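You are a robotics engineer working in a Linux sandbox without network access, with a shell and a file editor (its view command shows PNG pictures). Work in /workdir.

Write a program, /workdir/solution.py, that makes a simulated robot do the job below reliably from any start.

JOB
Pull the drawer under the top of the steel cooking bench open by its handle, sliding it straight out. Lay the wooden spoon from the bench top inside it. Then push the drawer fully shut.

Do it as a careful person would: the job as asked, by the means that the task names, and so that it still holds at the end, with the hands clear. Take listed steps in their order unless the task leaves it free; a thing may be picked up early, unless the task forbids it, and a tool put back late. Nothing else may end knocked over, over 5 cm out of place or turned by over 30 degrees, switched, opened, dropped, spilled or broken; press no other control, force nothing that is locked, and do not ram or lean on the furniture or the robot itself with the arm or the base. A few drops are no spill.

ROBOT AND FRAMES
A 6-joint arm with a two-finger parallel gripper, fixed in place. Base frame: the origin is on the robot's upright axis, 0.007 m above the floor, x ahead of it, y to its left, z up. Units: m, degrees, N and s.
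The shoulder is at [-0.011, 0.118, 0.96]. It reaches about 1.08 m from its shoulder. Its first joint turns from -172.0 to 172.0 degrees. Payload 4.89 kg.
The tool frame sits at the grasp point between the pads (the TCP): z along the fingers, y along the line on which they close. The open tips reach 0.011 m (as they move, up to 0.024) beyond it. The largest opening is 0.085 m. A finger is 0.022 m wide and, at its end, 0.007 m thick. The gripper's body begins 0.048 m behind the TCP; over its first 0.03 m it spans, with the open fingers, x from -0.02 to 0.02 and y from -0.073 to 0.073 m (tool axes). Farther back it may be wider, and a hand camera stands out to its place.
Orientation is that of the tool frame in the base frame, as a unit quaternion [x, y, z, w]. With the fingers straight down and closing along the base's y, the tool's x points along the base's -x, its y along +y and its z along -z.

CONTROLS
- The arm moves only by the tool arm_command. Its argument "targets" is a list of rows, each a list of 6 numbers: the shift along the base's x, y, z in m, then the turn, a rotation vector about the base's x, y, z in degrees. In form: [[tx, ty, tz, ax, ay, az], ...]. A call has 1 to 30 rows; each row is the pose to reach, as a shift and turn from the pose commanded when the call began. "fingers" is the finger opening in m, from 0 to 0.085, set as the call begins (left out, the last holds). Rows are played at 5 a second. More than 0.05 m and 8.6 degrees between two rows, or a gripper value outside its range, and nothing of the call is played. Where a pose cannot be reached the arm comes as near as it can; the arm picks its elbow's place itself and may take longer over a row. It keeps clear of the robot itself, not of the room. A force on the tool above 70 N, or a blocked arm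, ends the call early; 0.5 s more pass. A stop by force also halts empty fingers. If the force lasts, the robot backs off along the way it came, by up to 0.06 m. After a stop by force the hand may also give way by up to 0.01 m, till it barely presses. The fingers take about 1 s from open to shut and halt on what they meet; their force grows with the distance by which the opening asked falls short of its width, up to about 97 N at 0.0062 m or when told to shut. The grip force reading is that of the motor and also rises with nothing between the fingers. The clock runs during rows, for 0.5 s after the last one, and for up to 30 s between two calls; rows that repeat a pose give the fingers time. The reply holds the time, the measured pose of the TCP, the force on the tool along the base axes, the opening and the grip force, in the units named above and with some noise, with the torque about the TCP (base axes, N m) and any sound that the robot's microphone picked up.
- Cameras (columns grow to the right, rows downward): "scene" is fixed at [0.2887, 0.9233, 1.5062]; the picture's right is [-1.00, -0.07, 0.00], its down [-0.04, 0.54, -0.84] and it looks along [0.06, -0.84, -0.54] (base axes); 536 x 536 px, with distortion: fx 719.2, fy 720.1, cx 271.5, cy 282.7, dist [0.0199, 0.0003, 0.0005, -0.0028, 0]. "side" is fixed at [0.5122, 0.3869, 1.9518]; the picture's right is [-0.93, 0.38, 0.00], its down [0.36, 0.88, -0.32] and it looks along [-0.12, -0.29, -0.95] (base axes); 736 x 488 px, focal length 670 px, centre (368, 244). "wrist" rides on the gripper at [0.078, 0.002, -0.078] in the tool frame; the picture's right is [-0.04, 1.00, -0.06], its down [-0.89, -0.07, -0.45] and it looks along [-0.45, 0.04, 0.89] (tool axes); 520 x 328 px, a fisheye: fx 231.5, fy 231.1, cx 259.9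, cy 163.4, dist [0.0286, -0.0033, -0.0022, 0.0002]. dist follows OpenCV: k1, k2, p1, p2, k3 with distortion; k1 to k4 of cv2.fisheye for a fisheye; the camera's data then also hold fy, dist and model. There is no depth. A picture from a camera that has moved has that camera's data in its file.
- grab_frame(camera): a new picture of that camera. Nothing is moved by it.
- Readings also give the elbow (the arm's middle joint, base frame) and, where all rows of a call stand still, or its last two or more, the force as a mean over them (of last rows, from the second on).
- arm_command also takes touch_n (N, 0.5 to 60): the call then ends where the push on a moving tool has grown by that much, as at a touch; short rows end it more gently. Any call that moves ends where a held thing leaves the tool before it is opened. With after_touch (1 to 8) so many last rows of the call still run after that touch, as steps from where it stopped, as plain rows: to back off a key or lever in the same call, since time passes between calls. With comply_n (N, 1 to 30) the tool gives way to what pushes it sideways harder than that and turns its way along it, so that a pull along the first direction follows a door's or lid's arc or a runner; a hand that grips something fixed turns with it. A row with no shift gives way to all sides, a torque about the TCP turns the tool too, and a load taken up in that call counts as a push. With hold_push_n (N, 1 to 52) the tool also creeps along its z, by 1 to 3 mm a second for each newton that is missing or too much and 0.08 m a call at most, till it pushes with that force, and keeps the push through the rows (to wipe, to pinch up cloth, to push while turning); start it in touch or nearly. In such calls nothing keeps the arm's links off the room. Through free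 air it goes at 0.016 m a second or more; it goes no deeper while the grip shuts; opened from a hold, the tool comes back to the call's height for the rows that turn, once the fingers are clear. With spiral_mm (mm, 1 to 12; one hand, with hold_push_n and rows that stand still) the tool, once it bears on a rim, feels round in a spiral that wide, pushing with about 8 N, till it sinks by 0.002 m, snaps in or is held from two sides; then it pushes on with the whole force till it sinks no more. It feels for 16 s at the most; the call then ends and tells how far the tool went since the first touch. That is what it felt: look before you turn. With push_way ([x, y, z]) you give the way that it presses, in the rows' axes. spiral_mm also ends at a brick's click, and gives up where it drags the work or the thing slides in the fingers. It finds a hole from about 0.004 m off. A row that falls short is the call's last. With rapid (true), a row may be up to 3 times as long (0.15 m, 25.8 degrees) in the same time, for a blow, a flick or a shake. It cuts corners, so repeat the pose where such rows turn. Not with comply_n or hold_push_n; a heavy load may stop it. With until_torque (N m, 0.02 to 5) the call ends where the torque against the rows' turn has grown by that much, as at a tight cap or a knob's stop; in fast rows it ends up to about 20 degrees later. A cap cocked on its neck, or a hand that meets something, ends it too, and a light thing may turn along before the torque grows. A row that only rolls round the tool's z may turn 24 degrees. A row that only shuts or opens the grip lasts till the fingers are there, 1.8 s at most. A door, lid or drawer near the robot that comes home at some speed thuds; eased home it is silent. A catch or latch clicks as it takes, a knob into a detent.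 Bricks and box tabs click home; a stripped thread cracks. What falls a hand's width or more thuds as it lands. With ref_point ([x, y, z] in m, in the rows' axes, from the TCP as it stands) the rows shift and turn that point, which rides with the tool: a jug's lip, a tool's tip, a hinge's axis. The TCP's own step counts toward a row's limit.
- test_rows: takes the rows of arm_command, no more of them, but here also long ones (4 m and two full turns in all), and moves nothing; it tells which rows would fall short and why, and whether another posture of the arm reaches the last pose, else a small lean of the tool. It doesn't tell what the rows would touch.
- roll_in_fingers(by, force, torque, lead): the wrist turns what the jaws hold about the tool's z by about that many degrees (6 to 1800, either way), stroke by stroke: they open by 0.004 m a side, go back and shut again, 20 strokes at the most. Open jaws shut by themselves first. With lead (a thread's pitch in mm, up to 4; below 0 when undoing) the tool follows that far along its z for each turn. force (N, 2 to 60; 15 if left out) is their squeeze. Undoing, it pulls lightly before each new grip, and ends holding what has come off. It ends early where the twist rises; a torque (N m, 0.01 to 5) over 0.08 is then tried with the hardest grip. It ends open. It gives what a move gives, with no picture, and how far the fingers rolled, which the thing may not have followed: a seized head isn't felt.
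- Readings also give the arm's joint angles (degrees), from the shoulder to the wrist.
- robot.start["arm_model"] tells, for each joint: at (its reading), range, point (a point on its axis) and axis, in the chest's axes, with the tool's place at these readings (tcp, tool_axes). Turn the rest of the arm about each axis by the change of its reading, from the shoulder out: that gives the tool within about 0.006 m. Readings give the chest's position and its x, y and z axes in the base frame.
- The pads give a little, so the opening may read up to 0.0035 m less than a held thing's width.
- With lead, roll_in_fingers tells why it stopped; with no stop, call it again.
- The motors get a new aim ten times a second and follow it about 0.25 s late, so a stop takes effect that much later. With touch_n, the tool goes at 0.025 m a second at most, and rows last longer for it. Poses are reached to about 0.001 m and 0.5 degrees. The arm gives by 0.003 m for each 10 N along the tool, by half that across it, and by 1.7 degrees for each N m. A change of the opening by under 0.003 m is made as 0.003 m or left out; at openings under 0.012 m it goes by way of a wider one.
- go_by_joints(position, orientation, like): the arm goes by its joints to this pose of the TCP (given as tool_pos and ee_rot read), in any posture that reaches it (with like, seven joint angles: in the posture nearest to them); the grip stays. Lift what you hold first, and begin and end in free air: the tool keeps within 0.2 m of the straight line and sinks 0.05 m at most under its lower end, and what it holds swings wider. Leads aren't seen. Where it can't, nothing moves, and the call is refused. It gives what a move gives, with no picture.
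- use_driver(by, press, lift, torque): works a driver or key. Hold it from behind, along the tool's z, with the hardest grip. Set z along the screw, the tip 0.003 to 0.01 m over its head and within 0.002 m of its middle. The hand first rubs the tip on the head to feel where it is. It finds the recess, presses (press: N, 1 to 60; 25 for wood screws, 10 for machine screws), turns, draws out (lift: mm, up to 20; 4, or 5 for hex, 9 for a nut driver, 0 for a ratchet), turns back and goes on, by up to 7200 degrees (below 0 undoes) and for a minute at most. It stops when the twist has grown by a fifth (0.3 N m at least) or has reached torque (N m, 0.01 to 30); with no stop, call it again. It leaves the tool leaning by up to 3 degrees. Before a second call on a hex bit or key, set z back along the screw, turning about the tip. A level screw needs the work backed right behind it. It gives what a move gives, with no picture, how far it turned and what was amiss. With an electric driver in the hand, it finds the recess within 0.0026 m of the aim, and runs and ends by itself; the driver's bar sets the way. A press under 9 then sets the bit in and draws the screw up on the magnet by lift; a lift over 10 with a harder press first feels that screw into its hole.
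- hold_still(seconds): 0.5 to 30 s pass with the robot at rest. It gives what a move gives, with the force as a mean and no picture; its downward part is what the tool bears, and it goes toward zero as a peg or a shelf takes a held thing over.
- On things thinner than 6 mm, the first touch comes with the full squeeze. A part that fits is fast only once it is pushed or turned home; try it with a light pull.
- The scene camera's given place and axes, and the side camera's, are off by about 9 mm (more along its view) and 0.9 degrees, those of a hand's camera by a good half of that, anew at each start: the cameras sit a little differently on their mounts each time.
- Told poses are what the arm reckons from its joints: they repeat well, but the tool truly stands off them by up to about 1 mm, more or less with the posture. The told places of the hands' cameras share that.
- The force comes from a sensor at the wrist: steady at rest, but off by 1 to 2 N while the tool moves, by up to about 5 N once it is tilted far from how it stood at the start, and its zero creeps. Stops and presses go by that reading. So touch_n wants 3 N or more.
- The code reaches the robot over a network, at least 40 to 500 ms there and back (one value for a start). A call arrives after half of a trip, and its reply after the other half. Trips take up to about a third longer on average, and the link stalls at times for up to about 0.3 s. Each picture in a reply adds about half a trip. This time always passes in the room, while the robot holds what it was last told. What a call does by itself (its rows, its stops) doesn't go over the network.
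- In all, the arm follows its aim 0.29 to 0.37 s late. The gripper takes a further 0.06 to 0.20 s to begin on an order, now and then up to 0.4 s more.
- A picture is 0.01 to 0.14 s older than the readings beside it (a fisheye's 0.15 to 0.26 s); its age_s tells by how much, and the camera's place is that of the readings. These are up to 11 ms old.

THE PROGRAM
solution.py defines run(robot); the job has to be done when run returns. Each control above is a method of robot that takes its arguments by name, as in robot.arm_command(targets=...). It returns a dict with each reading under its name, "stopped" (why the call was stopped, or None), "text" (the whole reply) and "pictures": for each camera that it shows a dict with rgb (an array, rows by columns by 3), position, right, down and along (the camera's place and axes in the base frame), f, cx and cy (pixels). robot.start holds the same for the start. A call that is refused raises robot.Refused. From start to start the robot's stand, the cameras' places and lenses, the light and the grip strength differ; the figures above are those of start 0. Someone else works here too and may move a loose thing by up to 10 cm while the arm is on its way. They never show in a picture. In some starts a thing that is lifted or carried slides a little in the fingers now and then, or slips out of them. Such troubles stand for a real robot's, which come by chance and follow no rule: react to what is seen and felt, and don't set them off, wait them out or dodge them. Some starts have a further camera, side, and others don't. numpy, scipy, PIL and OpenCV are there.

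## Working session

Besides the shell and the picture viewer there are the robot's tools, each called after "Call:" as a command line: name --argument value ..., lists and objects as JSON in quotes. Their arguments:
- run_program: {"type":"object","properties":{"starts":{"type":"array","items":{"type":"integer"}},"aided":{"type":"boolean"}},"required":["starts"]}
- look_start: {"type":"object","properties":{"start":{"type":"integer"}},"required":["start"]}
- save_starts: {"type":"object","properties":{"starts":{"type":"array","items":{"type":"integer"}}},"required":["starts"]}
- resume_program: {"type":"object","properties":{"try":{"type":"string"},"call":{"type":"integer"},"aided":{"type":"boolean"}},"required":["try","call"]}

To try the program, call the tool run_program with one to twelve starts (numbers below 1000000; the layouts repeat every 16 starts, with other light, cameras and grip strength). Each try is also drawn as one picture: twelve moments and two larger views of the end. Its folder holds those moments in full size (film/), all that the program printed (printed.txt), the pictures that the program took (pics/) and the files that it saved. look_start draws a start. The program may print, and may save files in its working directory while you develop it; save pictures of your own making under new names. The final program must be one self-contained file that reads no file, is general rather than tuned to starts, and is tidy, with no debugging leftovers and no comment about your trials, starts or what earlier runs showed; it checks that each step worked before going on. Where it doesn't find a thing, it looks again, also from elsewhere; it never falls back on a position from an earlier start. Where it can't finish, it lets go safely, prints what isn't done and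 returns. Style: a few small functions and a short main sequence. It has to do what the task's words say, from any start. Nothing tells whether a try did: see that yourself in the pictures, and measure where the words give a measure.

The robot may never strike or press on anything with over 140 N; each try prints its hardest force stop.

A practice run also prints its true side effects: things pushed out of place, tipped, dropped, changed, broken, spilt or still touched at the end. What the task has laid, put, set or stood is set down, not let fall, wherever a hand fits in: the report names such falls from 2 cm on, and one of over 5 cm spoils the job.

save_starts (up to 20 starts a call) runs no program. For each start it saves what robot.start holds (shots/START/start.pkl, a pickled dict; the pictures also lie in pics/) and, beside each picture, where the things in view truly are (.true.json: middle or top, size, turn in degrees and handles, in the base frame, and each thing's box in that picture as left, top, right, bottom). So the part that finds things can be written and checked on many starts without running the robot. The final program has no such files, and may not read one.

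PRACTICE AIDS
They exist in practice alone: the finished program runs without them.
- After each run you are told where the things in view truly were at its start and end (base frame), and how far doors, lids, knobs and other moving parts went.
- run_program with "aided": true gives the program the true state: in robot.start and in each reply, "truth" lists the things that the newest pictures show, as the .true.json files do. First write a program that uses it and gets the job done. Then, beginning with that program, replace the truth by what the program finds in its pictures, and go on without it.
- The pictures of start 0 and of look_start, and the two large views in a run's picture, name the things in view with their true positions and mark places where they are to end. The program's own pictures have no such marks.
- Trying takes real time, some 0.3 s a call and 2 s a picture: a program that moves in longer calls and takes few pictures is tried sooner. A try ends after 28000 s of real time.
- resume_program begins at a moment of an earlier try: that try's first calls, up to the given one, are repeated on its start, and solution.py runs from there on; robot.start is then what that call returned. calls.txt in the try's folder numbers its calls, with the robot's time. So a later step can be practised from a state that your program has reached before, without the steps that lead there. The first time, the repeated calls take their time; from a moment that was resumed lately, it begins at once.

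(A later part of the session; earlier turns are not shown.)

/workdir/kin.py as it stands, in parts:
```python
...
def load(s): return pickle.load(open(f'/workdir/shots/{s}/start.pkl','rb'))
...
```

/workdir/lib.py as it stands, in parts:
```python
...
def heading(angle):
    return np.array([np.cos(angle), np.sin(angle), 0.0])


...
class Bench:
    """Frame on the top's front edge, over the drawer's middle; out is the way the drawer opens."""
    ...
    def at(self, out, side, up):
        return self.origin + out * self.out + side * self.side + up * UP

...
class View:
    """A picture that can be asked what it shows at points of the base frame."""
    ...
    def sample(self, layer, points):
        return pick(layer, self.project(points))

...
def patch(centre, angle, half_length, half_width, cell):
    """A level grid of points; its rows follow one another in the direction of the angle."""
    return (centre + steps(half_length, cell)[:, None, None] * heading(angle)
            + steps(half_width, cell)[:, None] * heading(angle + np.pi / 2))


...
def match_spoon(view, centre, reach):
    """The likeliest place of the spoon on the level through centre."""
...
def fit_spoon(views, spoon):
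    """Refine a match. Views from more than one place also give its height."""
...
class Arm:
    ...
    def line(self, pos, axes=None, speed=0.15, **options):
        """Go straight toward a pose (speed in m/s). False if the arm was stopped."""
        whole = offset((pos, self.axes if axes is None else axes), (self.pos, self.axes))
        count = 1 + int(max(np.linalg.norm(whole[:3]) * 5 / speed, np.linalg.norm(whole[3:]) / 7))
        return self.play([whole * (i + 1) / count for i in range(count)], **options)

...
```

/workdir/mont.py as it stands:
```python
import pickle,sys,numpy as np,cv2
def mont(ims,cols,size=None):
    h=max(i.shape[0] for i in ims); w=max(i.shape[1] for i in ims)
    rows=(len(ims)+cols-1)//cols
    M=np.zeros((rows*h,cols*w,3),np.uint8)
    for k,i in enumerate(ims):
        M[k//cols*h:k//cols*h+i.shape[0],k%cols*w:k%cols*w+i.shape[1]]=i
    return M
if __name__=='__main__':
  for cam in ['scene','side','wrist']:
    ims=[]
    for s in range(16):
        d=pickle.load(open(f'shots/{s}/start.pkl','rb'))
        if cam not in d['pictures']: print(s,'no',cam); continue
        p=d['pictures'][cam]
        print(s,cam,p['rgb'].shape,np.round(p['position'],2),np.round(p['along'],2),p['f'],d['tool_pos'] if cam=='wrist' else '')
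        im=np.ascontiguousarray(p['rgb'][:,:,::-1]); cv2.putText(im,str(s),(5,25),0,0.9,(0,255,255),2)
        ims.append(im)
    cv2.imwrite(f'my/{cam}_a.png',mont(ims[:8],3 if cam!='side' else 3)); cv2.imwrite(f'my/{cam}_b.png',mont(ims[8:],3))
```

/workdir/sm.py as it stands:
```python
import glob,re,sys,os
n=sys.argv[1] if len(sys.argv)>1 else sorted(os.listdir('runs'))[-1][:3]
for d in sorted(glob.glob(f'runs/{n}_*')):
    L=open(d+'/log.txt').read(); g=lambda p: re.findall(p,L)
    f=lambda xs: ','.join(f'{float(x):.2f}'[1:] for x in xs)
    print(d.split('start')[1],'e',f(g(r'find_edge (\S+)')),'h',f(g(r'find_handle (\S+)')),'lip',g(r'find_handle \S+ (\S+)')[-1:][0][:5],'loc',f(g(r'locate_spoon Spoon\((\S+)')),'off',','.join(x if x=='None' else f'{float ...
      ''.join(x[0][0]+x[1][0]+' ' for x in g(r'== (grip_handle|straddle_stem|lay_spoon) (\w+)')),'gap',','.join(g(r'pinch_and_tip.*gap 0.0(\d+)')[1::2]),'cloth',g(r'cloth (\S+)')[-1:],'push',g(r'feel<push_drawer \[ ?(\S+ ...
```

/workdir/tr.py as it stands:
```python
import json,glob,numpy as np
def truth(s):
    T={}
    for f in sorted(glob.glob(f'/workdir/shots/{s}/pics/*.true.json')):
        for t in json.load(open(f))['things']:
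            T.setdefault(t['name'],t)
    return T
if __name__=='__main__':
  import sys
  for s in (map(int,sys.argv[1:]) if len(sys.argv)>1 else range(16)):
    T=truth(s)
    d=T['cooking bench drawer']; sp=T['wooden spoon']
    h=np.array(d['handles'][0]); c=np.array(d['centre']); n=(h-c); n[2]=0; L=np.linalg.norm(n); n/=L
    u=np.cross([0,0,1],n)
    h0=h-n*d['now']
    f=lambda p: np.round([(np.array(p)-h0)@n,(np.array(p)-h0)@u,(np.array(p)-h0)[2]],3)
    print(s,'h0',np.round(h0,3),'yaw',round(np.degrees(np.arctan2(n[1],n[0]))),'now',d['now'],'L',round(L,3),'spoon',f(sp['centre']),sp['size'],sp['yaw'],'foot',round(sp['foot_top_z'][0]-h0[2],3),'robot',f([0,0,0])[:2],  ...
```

Call:
run_program --starts '[124,125,126,127,128,129,131,132,133,134,136,137]' --aided true

```text
start 124: the program ran to its end; ended at 177 s after 76 calls; force stops 0; side effects: none; picture: runs/017_start124/film.png
truly, at the start (base frame, m): cooking bench drawer middle [0.74, 0.111, 0.764], slid to 0.0706 (shut 0.0, open 0.495); wooden spoon middle [0.718, 0.014, 0.912], turned -48.0 degrees; dish cloth middle [0.749, -0.2, 0.905], its own corners [[0.764, 0.02, 0.905], [0.537, -0.179, 0.906], [0.733, -0.411, 0.905], [0.96, -0.211, 0.905]], 100% lying open; noodle bowl middle [0.442, -0.302, 0.945], turned -97.0 degrees; kettle lid middle [0.64, -0.46, 1.118], turned to -0.0 degrees (shut 0.0, open 82.0); kettle switch middle [0.536, -0.422, 0.942], turned to 0.0 degrees (shut 0.0, open 14.0); kettle middle [0.619, -0.478, 1.018], turned -138.0 degrees; kettle base middle [0.642, -0.457, 0.915], turned -138.0 degrees
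truly, at the end (base frame, m): cooking bench drawer middle [0.787, 0.059, 0.764], slid to -0.0 (shut 0.0, open 0.495); wooden spoon middle [0.805, 0.025, 0.731], turned -102.0 degrees
truly, parts that move: cooking bench drawer slides from 0 (shut) to 495 (open) mm: 70.6 at the start, -0 to 377.2 on the way, -0 at the end; kettle lid turns from 0 (shut) to 82 (open) degrees: -0 at the start, -0 to -0 on the way, -0 at the end; kettle switch turns from 0 (shut) to 14 (open) degrees: 0 at the start, 0 to 0 on the way, 0 at the end; right hot plate heat dial turns from 210 (shut) to 0 (open) degrees: 210 at the start, 210 to 210 on the way, 210 at the end
Done: the spoon lies in the drawer, and the drawer is shut.

start 125: the program ran to its end; ended at 178 s after 76 calls; force stops 0; side effects: none; picture: runs/017_start125/film.png
truly, at the start (base frame, m): cooking bench drawer middle [0.943, -0.031, 0.758], slid to 0.0 (shut 0.0, open 0.495); wooden spoon middle [0.875, -0.076, 0.906], turned -48.0 degrees
truly, at the end (base frame, m): cooking bench drawer middle [0.943, -0.031, 0.758], slid to -0.0 (shut 0.0, open 0.495); wooden spoon middle [0.964, -0.058, 0.724], turned -102.0 degrees
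truly, parts that move: cooking bench drawer slides from 0 (shut) to 495 (open) mm: 0 at the start, 0 to 366.4 on the way, -0 at the end; right hot plate heat dial turns from 210 (shut) to 0 (open) degrees: 210 at the start, 210 to 210 on the way, 210 at the end; left hot plate heat dial turns from 210 (shut) to 0 (open) degrees: 210 at the start, 210 to 210 on the way, 210 at the end
Done: the spoon lies in the drawer, and the drawer is shut.

start 126: the program ran to its end; ended at 187 s after 77 calls; force stops 0; side effects: none; picture: runs/017_start126/film.png
truly, at the start (base frame, m): cooking bench drawer middle [0.642, -0.537, 0.756], slid to 0.0693 (shut 0.0, open 0.495); wooden spoon middle [0.556, -0.585, 0.904], turned -96.0 degrees
truly, at the end (base frame, m): cooking bench drawer middle [0.635, -0.606, 0.756], slid to -0.0 (shut 0.0, open 0.495); wooden spoon middle [0.639, -0.635, 0.722], turned -151.0 degrees
truly, parts that move: cooking bench drawer slides from 0 (shut) to 495 (open) mm: 69.3 at the start, -0 to 372.7 on the way, -0 at the end; right hot plate heat dial turns from 210 (shut) to 0 (open) degrees: 210 at the start, 210 to 210 on the way, 210 at the end; left hot plate heat dial turns from 210 (shut) to 0 (open) degrees: 210 at the start, 210 to 210 on the way, 210 at the end
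Done: the spoon lies in the drawer, and the drawer is shut.

start 127: the program ran to its end; ended at 205 s after 120 calls; force stops 0; side effects: none; picture: runs/017_start127/film.png
truly, at the start (base frame, m): cooking bench drawer middle [0.619, -0.499, 0.768], slid to 0.0485 (shut 0.0, open 0.495); wooden spoon middle [0.543, -0.544, 0.916], turned -83.0 degrees; noodle bowl middle [0.1, -0.607, 0.953], turned -93.0 degrees; dish cloth middle [0.445, -0.738, 0.908], its own corners [[0.584, -0.566, 0.908], [0.284, -0.598, 0.909], [0.311, -0.901, 0.908], [0.612, -0.868, 0.908]], 100% lying open
truly, at the end (base frame, m): cooking bench drawer middle [0.58, -0.178, 0.768], slid to 0.372 (shut 0.0, open 0.495); wooden spoon middle [0.543, -0.544, 0.916], turned -83.0 degrees; cooking bench drawer inside top [0.595, -0.306, 0.726], turned -173.0 degrees; dish cloth middle [0.445, -0.738, 0.908], its own corners [[0.584, -0.566, 0.908], [0.284, -0.598, 0.909], [0.311, -0.901, 0.908], [0.612, -0.868, 0.908]], 100% lying open; right hot plate heat dial middle [0.891, -0.547, 0.951], turned to 210.0 degrees (shut 210.0, open 0.0)
truly, parts that move: cooking bench drawer slides from 0 (shut) to 495 (open) mm: 48.5 at the start, 48.5 to 372 on the way, 372 at the end; right hot plate heat dial turns from 210 (shut) to 0 (open) degrees: 210 at the start, 210 to 210 on the way, 210 at the end; left hot plate heat dial turns from 210 (shut) to 0 (open) degrees: 210 at the start, 210 to 210 on the way, 210 at the end
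Stopped: the spoon could not be brought into the drawer. Not done: lay the spoon in it, push the drawer shut.

start 128: the program ran to its end; ended at 181 s after 76 calls; force stops 0; side effects: none; picture: runs/017_start128/film.png
truly, at the start (base frame, m): cooking bench drawer middle [0.644, 0.026, 0.754], slid to 0.086 (shut 0.0, open 0.495); wooden spoon middle [0.631, -0.082, 0.902], turned -49.0 degrees; dish cloth middle [0.658, -0.298, 0.894], its own corners [[0.677, -0.078, 0.894], [0.447, -0.272, 0.895], [0.638, -0.508, 0.894], [0.869, -0.312, 0.894]], 100% lying open; noodle bowl middle [0.371, -0.41, 0.934], turned 6.0 degrees; kettle lid middle [0.544, -0.555, 1.108], turned to -0.0 degrees (shut 0.0, open 82.0); kettle switch middle [0.441, -0.516, 0.931], turned to 0.0 degrees (shut 0.0, open 14.0); kettle middle [0.523, -0.573, 1.007], turned -139.0 degrees; kettle base middle [0.546, -0.552, 0.905], turned -139.0 degrees; kettle base plug middle [0.791, -0.558, 1.113], turned -139.0 degrees
truly, at the end (base frame, m): cooking bench drawer middle [0.7, -0.039, 0.754], slid to -0.0 (shut 0.0, open 0.495); wooden spoon middle [0.717, -0.056, 0.72], turned -104.0 degrees
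truly, parts that move: cooking bench drawer slides from 0 (shut) to 495 (open) mm: 86 at the start, -0 to 349.9 on the way, -0 at the end; kettle lid turns from 0 (shut) to 82 (open) degrees: -0 at the start, -0 to -0 on the way, -0 at the end; kettle switch turns from 0 (shut) to 14 (open) degrees: 0 at the start, 0 to 0 on the way, 0 at the end; right hot plate heat dial turns from 210 (shut) to 0 (open) degrees: 210 at the start, 210 to 210 on the way, 210 at the end; left hot plate heat dial turns from 210 (shut) to 0 (open) degrees: 210 at the start, 210 to 210 on the way, 210 at the end
Done: the spoon lies in the drawer, and the drawer is shut.

start 129: the program ran to its end; ended at 190 s after 77 calls; force stops 0; side effects: none; picture: runs/017_start129/film.png
truly, at the start (base frame, m): cooking bench drawer middle [0.606, -0.561, 0.766], slid to 0.0 (shut 0.0, open 0.495); wooden spoon middle [0.527, -0.541, 0.914], turned -96.0 degrees
truly, at the end (base frame, m): cooking bench drawer middle [0.606, -0.561, 0.766], slid to -0.0 (shut 0.0, open 0.495); wooden spoon middle [0.615, -0.586, 0.732], turned -150.0 degrees
truly, parts that move: cooking bench drawer slides from 0 (shut) to 495 (open) mm: 0 at the start, 0 to 366.5 on the way, -0 at the end; right hot plate heat dial turns from 210 (shut) to 0 (open) degrees: 210 at the start, 210 to 210 on the way, 210 at the end; left hot plate heat dial turns from 210 (shut) to 0 (open) degrees: 210 at the start, 210 to 210 on the way, 210 at the end
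Done: the spoon lies in the drawer, and the drawer is shut.

start 131: the program ran to its end; ended at 91 s after 39 calls; force stops 0; side effects: none; picture: runs/017_start131/film.png
truly, at the start (base frame, m): cooking bench drawer middle [0.481, -0.629, 0.753], slid to 0.0 (shut 0.0, open 0.495); wooden spoon middle [0.402, -0.607, 0.901], turned -97.0 degrees; right hot plate heat dial middle [0.74, -0.692, 0.936], turned to 210.0 degrees (shut 210.0, open 0.0)
truly, at the end (base frame, m): cooking bench drawer middle [0.522, -0.283, 0.753], slid to 0.3491 (shut 0.0, open 0.495); wooden spoon middle [0.402, -0.607, 0.901], turned -97.0 degrees; cooking bench drawer inside top [0.507, -0.41, 0.711], turned 173.0 degrees
truly, parts that move: cooking bench drawer slides from 0 (shut) to 495 (open) mm: 0 at the start, 0 to 349.1 on the way, 349.1 at the end; right hot plate heat dial turns from 210 (shut) to 0 (open) degrees: 210 at the start, 210 to 210 on the way, 210 at the end; left hot plate heat dial turns from 210 (shut) to 0 (open) degrees: 210 at the start, 210 to 210 on the way, 210 at the end
Stopped: the arm did not reach its place (None). Not done: pull the drawer open, lay the spoon in it, push the drawer shut.

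start 132: the program ran to its end; ended at 225 s after 93 calls; force stops 0; side effects: none; picture: runs/017_start132/film.png
truly, at the start (base frame, m): cooking bench drawer middle [0.522, -0.535, 0.766], slid to 0.0 (shut 0.0, open 0.495); wooden spoon middle [0.442, -0.516, 0.914], turned -95.0 degrees; noodle bowl middle [0.04, -0.553, 0.951], turned -107.0 degrees; dish cloth middle [0.308, -0.687, 0.907], its own corners [[0.478, -0.545, 0.907], [0.178, -0.518, 0.908], [0.145, -0.82, 0.907], [0.446, -0.846, 0.907]], 100% lying open; kettle switch middle [0.001, -0.685, 0.944], turned to 0.0 degrees (shut 0.0, open 14.0); kettle lid middle [0.045, -0.786, 1.121], turned to -0.0 degrees (shut 0.0, open 82.0)
truly, at the end (base frame, m): cooking bench drawer middle [0.522, -0.535, 0.766], slid to -0.0 (shut 0.0, open 0.495); wooden spoon middle [0.511, -0.572, 0.733], turned -149.0 degrees
truly, parts that move: cooking bench drawer slides from 0 (shut) to 495 (open) mm: 0 at the start, 0 to 366 on the way, -0 at the end; kettle switch turns from 0 (shut) to 14 (open) degrees: 0 at the start, 0 to 0 on the way, 0 at the end; kettle lid turns from 0 (shut) to 82 (open) degrees: -0 at the start, -0 to -0 on the way, -0 at the end; right hot plate heat dial turns from 210 (shut) to 0 (open) degrees: 210 at the start, 210 to 210 on the way, 210 at the end; left hot plate heat dial turns from 210 (shut) to 0 (open) degrees: 210 at the start, 210 to 210 on the way, 210 at the end
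Done: the spoon lies in the drawer, and the drawer is shut.

start 133: the program ran to its end; ended at 184 s after 77 calls; force stops 0; side effects: none; picture: runs/017_start133/film.png
truly, at the start (base frame, m): cooking bench drawer middle [0.858, 0.061, 0.758], slid to 0.0576 (shut 0.0, open 0.495); wooden spoon middle [0.829, -0.026, 0.906], turned -47.0 degrees
truly, at the end (base frame, m): cooking bench drawer middle [0.897, 0.019, 0.758], slid to -0.0 (shut 0.0, open 0.495); wooden spoon middle [0.92, -0.006, 0.724], turned -103.0 degrees
truly, parts that move: cooking bench drawer slides from 0 (shut) to 495 (open) mm: 57.6 at the start, -0 to 374.7 on the way, -0 at the end; right hot plate heat dial turns from 210 (shut) to 0 (open) degrees: 210 at the start, 210 to 210 on the way, 210 at the end; left hot plate heat dial turns from 210 (shut) to 0 (open) degrees: 210 at the start, 210 to 210 on the way, 210 at the end
Done: the spoon lies in the drawer, and the drawer is shut.

start 134: the program ran to its end; ended at 189 s after 77 calls; force stops 0; side effects: none; picture: runs/017_start134/film.png
truly, at the start (base frame, m): cooking bench drawer middle [0.859, 0.079, 0.759], slid to 0.0734 (shut 0.0, open 0.495); wooden spoon middle [0.838, -0.019, 0.908], turned -49.0 degrees
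truly, at the end (base frame, m): cooking bench drawer middle [0.907, 0.024, 0.759], slid to -0.0 (shut 0.0, open 0.495); wooden spoon middle [0.932, -0.01, 0.726], turned -105.0 degrees
truly, parts that move: cooking bench drawer slides from 0 (shut) to 495 (open) mm: 73.4 at the start, -0 to 375 on the way, -0 at the end; right hot plate heat dial turns from 210 (shut) to 0 (open) degrees: 210 at the start, 210 to 210 on the way, 210 at the end; left hot plate heat dial turns from 210 (shut) to 0 (open) degrees: 210 at the start, 210 to 210 on the way, 210 at the end
Done: the spoon lies in the drawer, and the drawer is shut.

start 136: the program ran to its end; ended at 189 s after 72 calls; force stops 0; side effects: wooden spoon was dropped, not set down; picture: runs/017_start136/film.png
truly, at the start (base frame, m): cooking bench drawer middle [0.546, 0.668, 0.77], slid to 0.0 (shut 0.0, open 0.495); wooden spoon middle [0.543, 0.587, 0.918], turned 7.0 degrees
truly, at the end (base frame, m): cooking bench drawer middle [0.546, 0.668, 0.77], slid to -0.0 (shut 0.0, open 0.495); wooden spoon middle [0.679, 0.658, 0.737], turned -38.0 degrees; right hot plate heat dial middle [0.546, 0.935, 0.953], turned to 210.0 degrees (shut 210.0, open 0.0)
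truly, parts that move: cooking bench drawer slides from 0 (shut) to 495 (open) mm: 0 at the start, 0 to 360.2 on the way, -0 at the end; right hot plate heat dial turns from 210 (shut) to 0 (open) degrees: 210 at the start, 210 to 210 on the way, 210 at the end; left hot plate heat dial turns from 210 (shut) to 0 (open) degrees: 210 at the start, 210 to 210 on the way, 210 at the end
Done: the spoon lies in the drawer, and the drawer is shut.

start 137: the program ran to its end; ended at 233 s after 94 calls; force stops 1, the hardest at 84 N; side effects: none; picture: runs/017_start137/film.png
truly, at the start (base frame, m): cooking bench drawer middle [0.839, -0.003, 0.759], slid to 0.0363 (shut 0.0, open 0.495); wooden spoon middle [0.798, -0.075, 0.907], turned -46.0 degrees; noodle bowl middle [0.487, -0.343, 0.939], turned -94.0 degrees; dish cloth middle [0.836, -0.289, 0.899], its own corners [[0.843, -0.068, 0.9], [0.623, -0.274, 0.901], [0.826, -0.5, 0.9], [1.047, -0.292, 0.9]], 100% lying open
truly, at the end (base frame, m): cooking bench drawer middle [0.864, -0.029, 0.759], slid to -0.0 (shut 0.0, open 0.495); wooden spoon middle [0.889, -0.067, 0.726], turned -101.0 degrees
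truly, parts that move: cooking bench drawer slides from 0 (shut) to 495 (open) mm: 36.3 at the start, -0 to 369.9 on the way, -0 at the end; right hot plate heat dial turns from 210 (shut) to 0 (open) degrees: 210 at the start, 210 to 210 on the way, 210 at the end; left hot plate heat dial turns from 210 (shut) to 0 (open) degrees: 210 at the start, 210 to 210 on the way, 210 at the end
Done: the spoon lies in the drawer, and the drawer is shut.
```

```bash
cd /workdir && python sm.py
```

```text
124 e .71 h .60,.61,.56 lip 0.024 loc .92,.80 off 7 gT sT lT  gap 122 cloth ['0/7'] push ['0.0413'] ['click'] [] 
125 e .67 h .37,.76,.52 lip 0.022 loc .92,.83 off 1 gT sT lT  gap 124 cloth ['0/6'] push ['0.0436'] ['click'] [] 
126 e .77 h .67,.78,.68 lip 0.028 loc .88,.70 off 3 gT sT lT  gap 124 cloth ['0/6'] push ['0.0477'] ['click'] [] 
127 e .82 h .67,.78 lip 0.401 loc .80,.80,.80,.80,.80,.79,.80 off None,None,None,None,None,None,None gT sF sF sF sF sF sF sF  gap  cloth ['0/7'] push [] [] [] 
128 e .68 h .66,.69,.67 lip 0.028 loc .90,.77 off 4 gT sT lT  gap 125 cloth ['0/7'] push ['0.046'] ['click'] [] 
129 e .56 h .42,.64,.61 lip 0.032 loc .90,.83 off 2 gT sT lT  gap 12 cloth ['0/6'] push ['0.0491'] ['click'] [] 
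131 e .63 h .38 lip 0.033 loc  off  gT  gap  cloth [] push [] [] [] 
132 e .69 h .46,.70,.64 lip 0.030 loc .94,.94,.87 off 1,0 gT sT sT lT  gap 121 cloth ['1/4'] push ['0.0453'] ['click'] [] {'the held thing left the tool; the comman'}
133 e .74 h .64,.67,.58 lip 0.028 loc .91,.76 off -3 gT sT lT  gap 125 cloth ['0/7'] push ['0.0417'] ['click'] [] 
134 e .59 h .66,.71,.59 lip 0.030 loc .94,.87 off 6 gT sT lT  gap 124 cloth ['0/7'] push ['0.049'] ['click'] [] 
136 e .60 h .40,.83,.64 lip 0.028 loc .93,.84 off -4 gT sT lF  gap 124 cloth ['0/7'] push ['0.0493'] ['click'] [] {'the held thing left the tool; the comman'}
137 e .82 h .71,.70,.68,.63 lip 0.026 loc .93,.87 off 2 gT gT sT lT  gap 125 cloth ['0/6'] push ['0.0463'] ['click'] [] {'the force on the tool passed its limit a'}
```

```bash
cd /workdir && echo 131; tail -9 runs/017_start131/log.txt | cut -c1-260; echo 132; grep -A7 -m1 pinch runs/017_start132/log.txt | cut -c1-240; echo 136; grep -A11 -m1 pinch runs/017_start136/log.txt | cut -c1-240; echo 137; grep -B3 -A7 '== grip_handle' runs/017_start137/log.txt | cut -c1-300; python - <<'E'
from lib import *; import pickle,time
from mont import mont
ims=[]
for s in (127,126,133):
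    B,V=pickle.load(open(f'runs/017_start{s}/looks.pkl','rb'))
    i=[k for k,v in enumerate(V) if v[0].startswith('stem_off')][0]
    ims+=[v[2]['rgb'][:,:,::-1] for v in V[i-1:i+2]]
cv2.imwrite('my/z.png',mont(ims,3))
E
```

```text
131
74.7 pull_drawer<open_drawer [ 0.0475 -0.0608 -0.0608] F [-43.7   1.3  -2.6] gap 0.0241 [ -48   38  119   66 -100  -90]
80.5 pull_drawer<open_drawer [ 0.3862 -0.0628 -0.0608] F [-39.   -4.3   1. ] gap 0.0241 [  -1   39  116   64 -152  -89]
83.5 fingers<pull_drawer [ 0.3865 -0.0627 -0.0608] F [-0.7  0.7  1.2] gap 0.0396 [  -1   39  116   64 -152  -89]
84.7 move<pull_drawer [ 0.4342 -0.0604 -0.0607] F [-0.8  0.8  1.1] gap 0.0396 [   5   40  113   62 -157  -89] out of reach, approached as far as the arm can: row 2 (row 2: the arm would meet the robot's body; short by 0.006 m and 0.0 degrees)
85.9 move<pull_drawer [ 0.4351 -0.0607 -0.0383] F [-0.3  0.7  0.8] gap 0.0396 [   5   37  114   60 -157  -90] out of reach, approached as far as the arm can: row 1 (row 1: the arm would meet the robot's body; short by 0.006 m and 0.0 degrees)
88.1 fingers<let_go [ 0.4351 -0.0607 -0.0383] F [-0.4  0.8  1.1] gap 0.0554 [   5   37  114   60 -157  -90]
89.1 feel<let_go [ 0.4351 -0.0607 -0.0383] F [-0.4  0.9  1. ] gap 0.0554 [   5   37  114   60 -157  -90] out of reach, approached as far as the arm can: row 1 (row 1: the arm would meet the robot's body; short by 0.004 m and 0.0 degrees)
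90.3 feel<let_go [ 0.435  -0.0601 -0.0315] F [-0.1  1.3  0.4] gap 0.0554 [   5   36  114   60 -157  -90] out of reach, approached as far as the arm can: row 2 (row 2: the arm would meet the robot's body; short by 0.003 m and 0.0 degrees)
91.3 feel<let_go [ 0.435  -0.0601 -0.0314] F [-0.2  1.1  0.4] gap 0.0554 [   5   36  114   60 -157  -90] out of reach, approached as far as the arm can: row 1 (row 1: the arm would meet the robot's body; short by 0.005 m and 0.0 degrees)
132
135.6 pinch_and_tip<stow_spoon [-0.0635  0.0768  0.0358] F [ 0.1  0.3 -0.2] gap 0.0099 [-60  15 106 126  94  34]
136.7 pinch_and_tip<stow_spoon [-0.0673  0.0771  0.0504] F [ 0.2 -0.3  0.2] gap 0.0 [-61  15 102 120  92  34] stopped in row 2: the held thing left the tool; the commanded pose is now the measured one
138.0 stow_spoon [-0.0671  0.0773  0.1102] F [-0.3  0.4  0.2] gap 0.0 [-61  12  97 111  92  34]
141.5 swing<look_from [0.081  0.0493 0.2391] F [-0.5 -0.5 -0.2] gap 0.0849 [-49   1  89  90  90  45]
142.6 swing<look_from [0.0796 0.0505 0.2396] F [-0.5 -0.1  0.5] gap 0.0849 [-50   1  89  90  89  44]
TRUE  spoon [-0.1484  0.0766  0.0086] yaw 1.0 tilt 7
== match_spoon Spoon(0.88 [ 0.4423 -0.5099  0.9144] 85.0)
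== match_spoon Spoon(0.13 [ 0.3223 -0.4107  0.7364] 160.0)
136
141.6 pinch_and_tip<stow_spoon [-0.0568  0.0904  0.036 ] F [-0.8  0.2 -0.5] gap 0.0124 [ 46  29  84 118  94  39]
142.9 pinch_and_tip<stow_spoon [-0.06    0.0884  0.0514] F [-0.   0.6 -0.9] gap 0.0124 [ 45  30  80 112  92  38]
146.6 lay_spoon<stow_spoon [ 0.1738 -0.0416  0.051 ] F [-0.9  1.   0.4] gap 0.0 [ 67  30  79 108  92 106] stopped in row 14: the held thing left the tool; the commanded pose is now the measured one
== lay_spoon False
147.9 stow_spoon [ 0.1741 -0.0418  0.1097] F [-0.1  1.1 -0.2] gap 0.0 [ 67  28  73 101  91 106]
152.5 swing<look_from [0.0806 0.0499 0.2401] F [-0.6  0.3 -0.5] gap 0.0852 [55 20 66 86 90 48]
153.7 swing<look_from [0.0794 0.0503 0.2402] F [-0.1  0.9 -0.1] gap 0.0852 [55 20 65 85 90 47]
TRUE  spoon [ 0.0716  0.0338 -0.1716] yaw -45.0 tilt 0
== match_spoon Spoon(0.57 [0.2544 0.6423 0.9176] 140.0)
== match_spoon Spoon(0.79 [0.3208 0.6276 0.7396] 140.0)
== fit_spoon Spoon(0.84 [0.3232 0.6241 0.7396] 142.4)
== locate_spoon Spoon(0.84 [0.3232 0.6241 0.7396] 142.4)
137
68.6 move<grip_handle [ 0.1132 -0.0591 -0.0608] F [ 1.4 -5.6  1.8] gap 0.044 [  13   40  112   62 -109  -90]
73.6 feel<grip_handle [ 0.0645 -0.0606 -0.0614] F [ 1.7 -4.6  1.4] gap 0.044 [   8   41  109   61 -104  -90]
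76.3 fingers<grip_handle [ 0.0645 -0.0607 -0.0612] F [ 1.4 -5.6  1.5] gap 0.0235 [   8   41  109   61 -104  -90]
== grip_handle True
78.1 pull_drawer<open_drawer [ 0.0931 -0.0609 -0.0613] F [-2.3 -5.4  3.8] gap 0.0235 [  11   41  111   62 -107  -90]
81.0 pull_drawer<open_drawer [ 0.2111 -0.0611 -0.0604] F [ 4.4 -6.4  4.4] gap 0.0253 [  24   38  114   58 -118  -86] stops so far: 1, the hardest at 84 N stopped in row 10: the force on the tool passed its limit at 84 N (the readings are from after the stop); the commanded pose is now the measured o
83.3 fingers<pull_drawer [ 0.2112 -0.061  -0.0609] F [ 1.1 -5.1  1.7] gap 0.0405 [  24   39  115   62 -119  -89] out of reach, approached as far as the arm can: row 1 (row 1: the arm can't take that pose from this posture; short by 0.0 m and 3.0 degrees) stops so far: 1, the hardest at 84 N
84.6 move<pull_drawer [ 0.2494 -0.0604 -0.0599] F [ 0.5 -5.4  2.2] gap 0.0405 [  29   38  115   62 -124  -89] stops so far: 1, the hardest at 84 N
87.0 move<pull_drawer [ 0.2496 -0.0602  0.1402] F [ 1.1 -4.8  1.7] gap 0.0405 [  29   16  109   33 -124  -88] stops so far: 1, the hardest at 84 N
88.4 move<pull_drawer [ 0.162  -0.0603  0.1506] F [ 1.5 -5.3  1.4] gap 0.0405 [  18   16  107   33 -114  -90] stops so far: 1, the hardest at 84 N
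93.5 change_posture<pull_drawer [ 0.1629 -0.0601  0.1498] F [ 1.2  0.1 -1. ] gap 0.0405 [10 23 76 99 90 56] stops so far: 1, the hardest at 84 N
--
112.5 move<grip_handle [ 0.2598 -0.0595 -0.0612] F [ 1.4 -5.1  1.9] gap 0.0445 [  30   39  115   64 -126  -90] stops so far: 1, the hardest at 84 N
117.7 feel<grip_handle [ 0.2104 -0.0607 -0.0608] F [ 1.6 -5.1  1.8] gap 0.0445 [  24   39  114   63 -120  -90] stops so far: 1, the hardest at 84 N
120.4 fingers<grip_handle [ 0.2104 -0.0607 -0.0614] F [ 1.2 -7.4  2.1] gap 0.0235 [  24   40  115   65 -120  -91] stops so far: 1, the hardest at 84 N
== grip_handle True
122.3 pull_drawer<open_drawer [ 0.2387 -0.061  -0.0614] F [ 0.4 -2.5  2.8] gap 0.0235 [  28   40  115   65 -124  -91] stops so far: 1, the hardest at 84 N
125.5 pull_drawer<open_drawer [ 0.4003 -0.062  -0.0617] F [-1.  -9.4  4.8] gap 0.0235 [  48   42  109   63 -145  -92] stops so far: 1, the hardest at 84 N
128.3 fingers<pull_drawer [ 0.4006 -0.062  -0.0617] F [ 1.2 -5.1  1.8] gap 0.04 [  48   42  109   62 -145  -92] stops so far: 1, the hardest at 84 N
129.5 move<pull_drawer [ 0.4411 -0.0604 -0.0607] F [ 0.8 -5.2  2.3] gap 0.04 [  53   43  107   62 -150  -92] stops so far: 1, the hardest at 84 N
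131.8 move<pull_drawer [ 0.4413 -0.06    0.1399] F [ 1.  -5.4  1.4] gap 0.04 [  53   22  102   36 -150  -92] stops so far: 1, the hardest at 84 N
134.3 move<pull_drawer [ 0.2198 -0.0603  0.1493] F [ 0.9 -5.7  2. ] gap 0.04 [  25   16  108   34 -121  -90] stops so far: 1, the hardest at 84 N
139.4 change_posture<pull_drawer [ 0.2203 -0.0598  0.15  ] F [-0.   0.1  0.7] gap 0.04 [ 14  20  80 100  90  60] stops so far: 1, the hardest at 84 N
```

View /workdir/my/z.png

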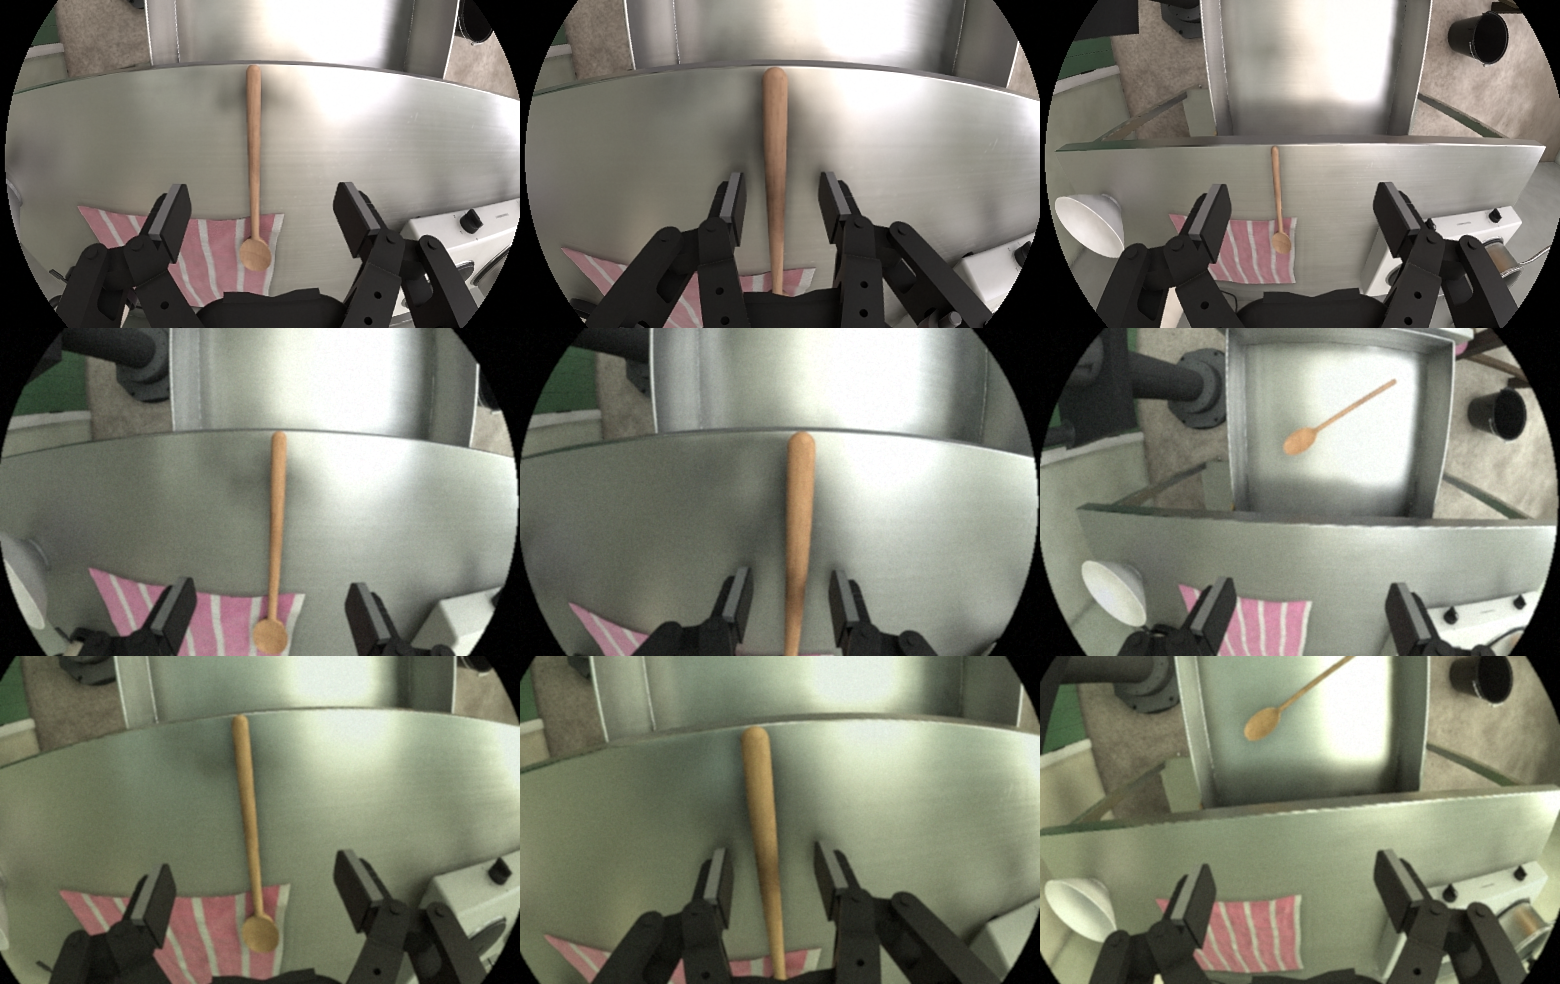

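```bash
cd /workdir && cat > ds.py <<'E'
# dataset of (name, picture, approx true centre, angle)
from lib import *; import pickle,glob,os,json
from kin import load
from tr import truth
def items():
    for s in sorted(map(int,os.listdir('shots'))):
        t=truth(s)['wooden spoon']; yield f'sc{s}',load(s)['pictures']['scene'],np.array(t['centre']),np.radians(t['yaw']+180)
    seen=set()
    for d in sorted(glob.glob('runs/*')):
        s=int(d.split('start')[1]); t=truth(s%16)['wooden spoon']; c,a=np.array(t['centre']),np.radians(t['yaw']+180)
        if s in seen or s<60: continue
        seen.add(s)
        p=json.load(open(d+'/pics/000_scene.json')); p['rgb']=cv2.imread(d+'/pics/000_scene.png')[:,:,::-1]; yield f'sc{s}',p,c,a
        if '013_' in d and os.path.exists(d+'/views.pkl'): yield f'w{s}',pickle.load(open(d+'/views.pkl','rb'))['vb'],c,a
        if os.path.exists(d+'/looks.pkl'):
            V=[v for v in pickle.load(open(d+'/looks.pkl','rb'))[1] if v[0].startswith('look_from')]
            if V: yield f'w{s}',V[0][2],c,a
E
cat > t9.py <<'E'
from ds import *
im=np.full((800,1000,3),255,np.uint8); P=lambda w,y:(int(200+w*550),int(560-y*550))
cv2.line(im,P(-1,0),P(2,0),(0,0,0)); cv2.line(im,P(0,-1),P(0,2),(0,0,0))
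for t in np.arange(-0.4,1.5,0.2): cv2.putText(im,f'{t:.1f}',P(t,-0.03),0,0.4,(0,0,0)); cv2.putText(im,f'{t:.1f}',P(-0.07,t),0,0.4,(0,0,0))
S=[]
for n,p,c,a in items():
    v=View(p); sp=fit_spoon([v],match_spoon(v,c,0.05)); S.append((round(sp.score,2),n))
    L=np.log(cv2.GaussianBlur(p['rgb'].astype(np.float32),(0,0),0.7)+12); lit=L[...,1]>np.log(70)
    H=np.dstack([L[...,0]-L[...,2],L[...,1]-L[...,2]]); H-=np.median(H[lit],0)
    u,w=heading(sp.angle),heading(sp.angle+np.pi/2)
    for pts,col in ((patch(sp.centre+0.07*u,sp.angle,0.05,0.002,0.002),(0,140,255)),(patch(sp.centre-0.15*u+0.1*w,sp.angle,0.05,0.05,0.004),(200,0,200)),(patch(sp.centre+0.04*u-0.05*w,sp.angle,0.05,0.02,0.004),(100,100,100))):
        h=np.median(v.sample(H,pts).reshape(-1,2),0); cv2.circle(im,P(*h),4,col,-1 if n[0]=='w' else 1)
cv2.imwrite('my/z.png',im); print(len(S),sorted(S)[:14])
E
python t9.py
```

```text
97 [(np.float64(0.7), 'sc116'), (np.float64(0.7), 'sc39'), (np.float64(0.71), 'sc7'), (np.float64(0.72), 'sc122'), (np.float64(0.72), 'sc20'), (np.float64(0.72), 'sc40'), (np.float64(0.74), 'sc112'), (np.float64(0.74), 'sc8'), (np.float64(0.77), 'sc10'), (np.float64(0.77), 'sc127'), (np.float64(0.77), 'w126'), (np.float64(0.77), 'w127'), (np.float64(0.78), 'sc105'), (np.float64(0.79), 'sc119')]
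```

View /workdir/my/z.png

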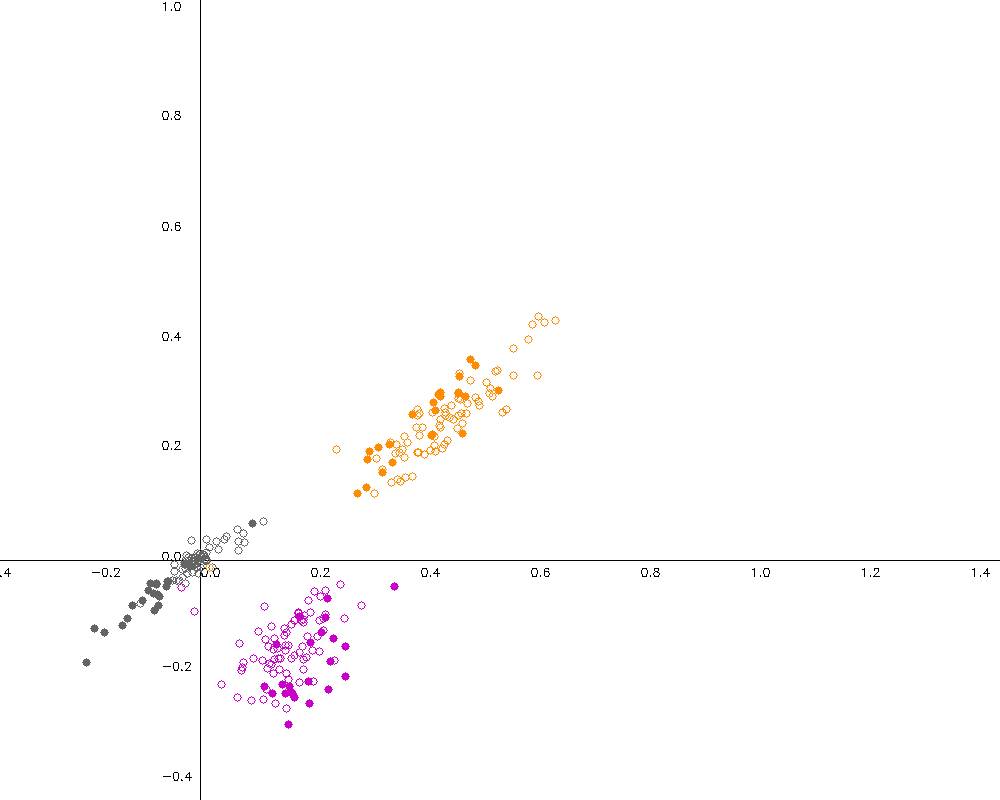

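```bash
cd /workdir && cat > t10.py <<'E'
from ds import *
D=[]
def hues(p):
    L=np.log(cv2.GaussianBlur(p['rgb'].astype(np.float32),(0,0),0.7)+12); lit=L[...,1]>np.log(70)
    H=np.dstack([L[...,0]-L[...,2],L[...,1]-L[...,2]]); H-=np.median(H[lit],0); return H[...,0],H[...,1]
I=list(items())
for d in sorted(glob.glob('runs/01[67]*')):
    if 'Done' in open(d+'/printed.txt').read():
        B,V=pickle.load(open(d+'/looks.pkl','rb')); b=Bench(*B); p=[v for v in V if 'locate' in v[0]][-1][2]; I.append(('in'+d[-3:],p,b.at(0.17,0,-0.169),0))
for n,p,c,a in I:
    v=View(p); D.append((n,v,hues(p),match_spoon(v,c,0.05)))
for y0,y1,w0,w1 in [(0.05,0.25,0.083,0.42),(0,0.13,0.07,0.29),(0,0.15,0.07,0.35),(-0.02,0.16,0.05,0.35),(0.02,0.14,0.1,0.3),(0,0.2,0.03,0.4)]:
    S=[]
    for n,v,(w,y),sp in D:
        v.wood=np.clip(np.minimum((y-y0)/(y1-y0),(w-w0)/(w1-w0)),0,1); S.append((round(float(fit_spoon([v],sp).score),2),n))
    print((y0,y1,w0,w1),*[(sorted(s for s in S if s[1][0]==k)[:3],round(np.mean([s[0] for s in S if s[1][0]==k]),3).item()) for k in 'swi'])
E
python t10.py
```

```text
(0.05, 0.25, 0.083, 0.42) ([(0.7, 'sc116'), (0.7, 'sc39'), (0.71, 'sc7')], 0.861) ([(0.77, 'w126'), (0.77, 'w127'), (0.81, 'w114')], 0.869) ([(0.7, 'in126'), (0.76, 'in114'), (0.76, 'in133')], 0.819)
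(0, 0.13, 0.07, 0.29) ([(0.63, 'sc7'), (0.65, 'sc39'), (0.65, 'sc40')], 0.871) ([(0.86, 'w115'), (0.87, 'w128'), (0.88, 'w118')], 0.9) ([(0.83, 'in126'), (0.83, 'in133'), (0.86, 'in128')], 0.882)
(0, 0.15, 0.07, 0.35) ([(0.65, 'sc7'), (0.68, 'sc39'), (0.68, 'sc40')], 0.877) ([(0.86, 'w115'), (0.86, 'w128'), (0.87, 'w118')], 0.895) ([(0.82, 'in126'), (0.82, 'in133'), (0.83, 'in128')], 0.871)
(-0.02, 0.16, 0.05, 0.35) ([(0.64, 'sc7'), (0.67, 'sc39'), (0.68, 'sc40')], 0.875) ([(0.86, 'w115'), (0.87, 'w118'), (0.87, 'w128')], 0.899) ([(0.82, 'in133'), (0.84, 'in126'), (0.84, 'in128')], 0.878)
(0.02, 0.14, 0.1, 0.3) ([(0.64, 'sc7'), (0.66, 'sc39'), (0.67, 'sc40')], 0.876) ([(0.86, 'w115'), (0.86, 'w126'), (0.86, 'w128')], 0.895) ([(0.81, 'in126'), (0.82, 'in133'), (0.84, 'in128')], 0.869)
(0, 0.2, 0.03, 0.4) ([(0.66, 'sc7'), (0.68, 'sc39'), (0.69, 'sc40')], 0.873) ([(0.85, 'w126'), (0.86, 'w115'), (0.86, 'w128')], 0.894) ([(0.79, 'in126'), (0.81, 'in133'), (0.83, 'in128')], 0.864)
```

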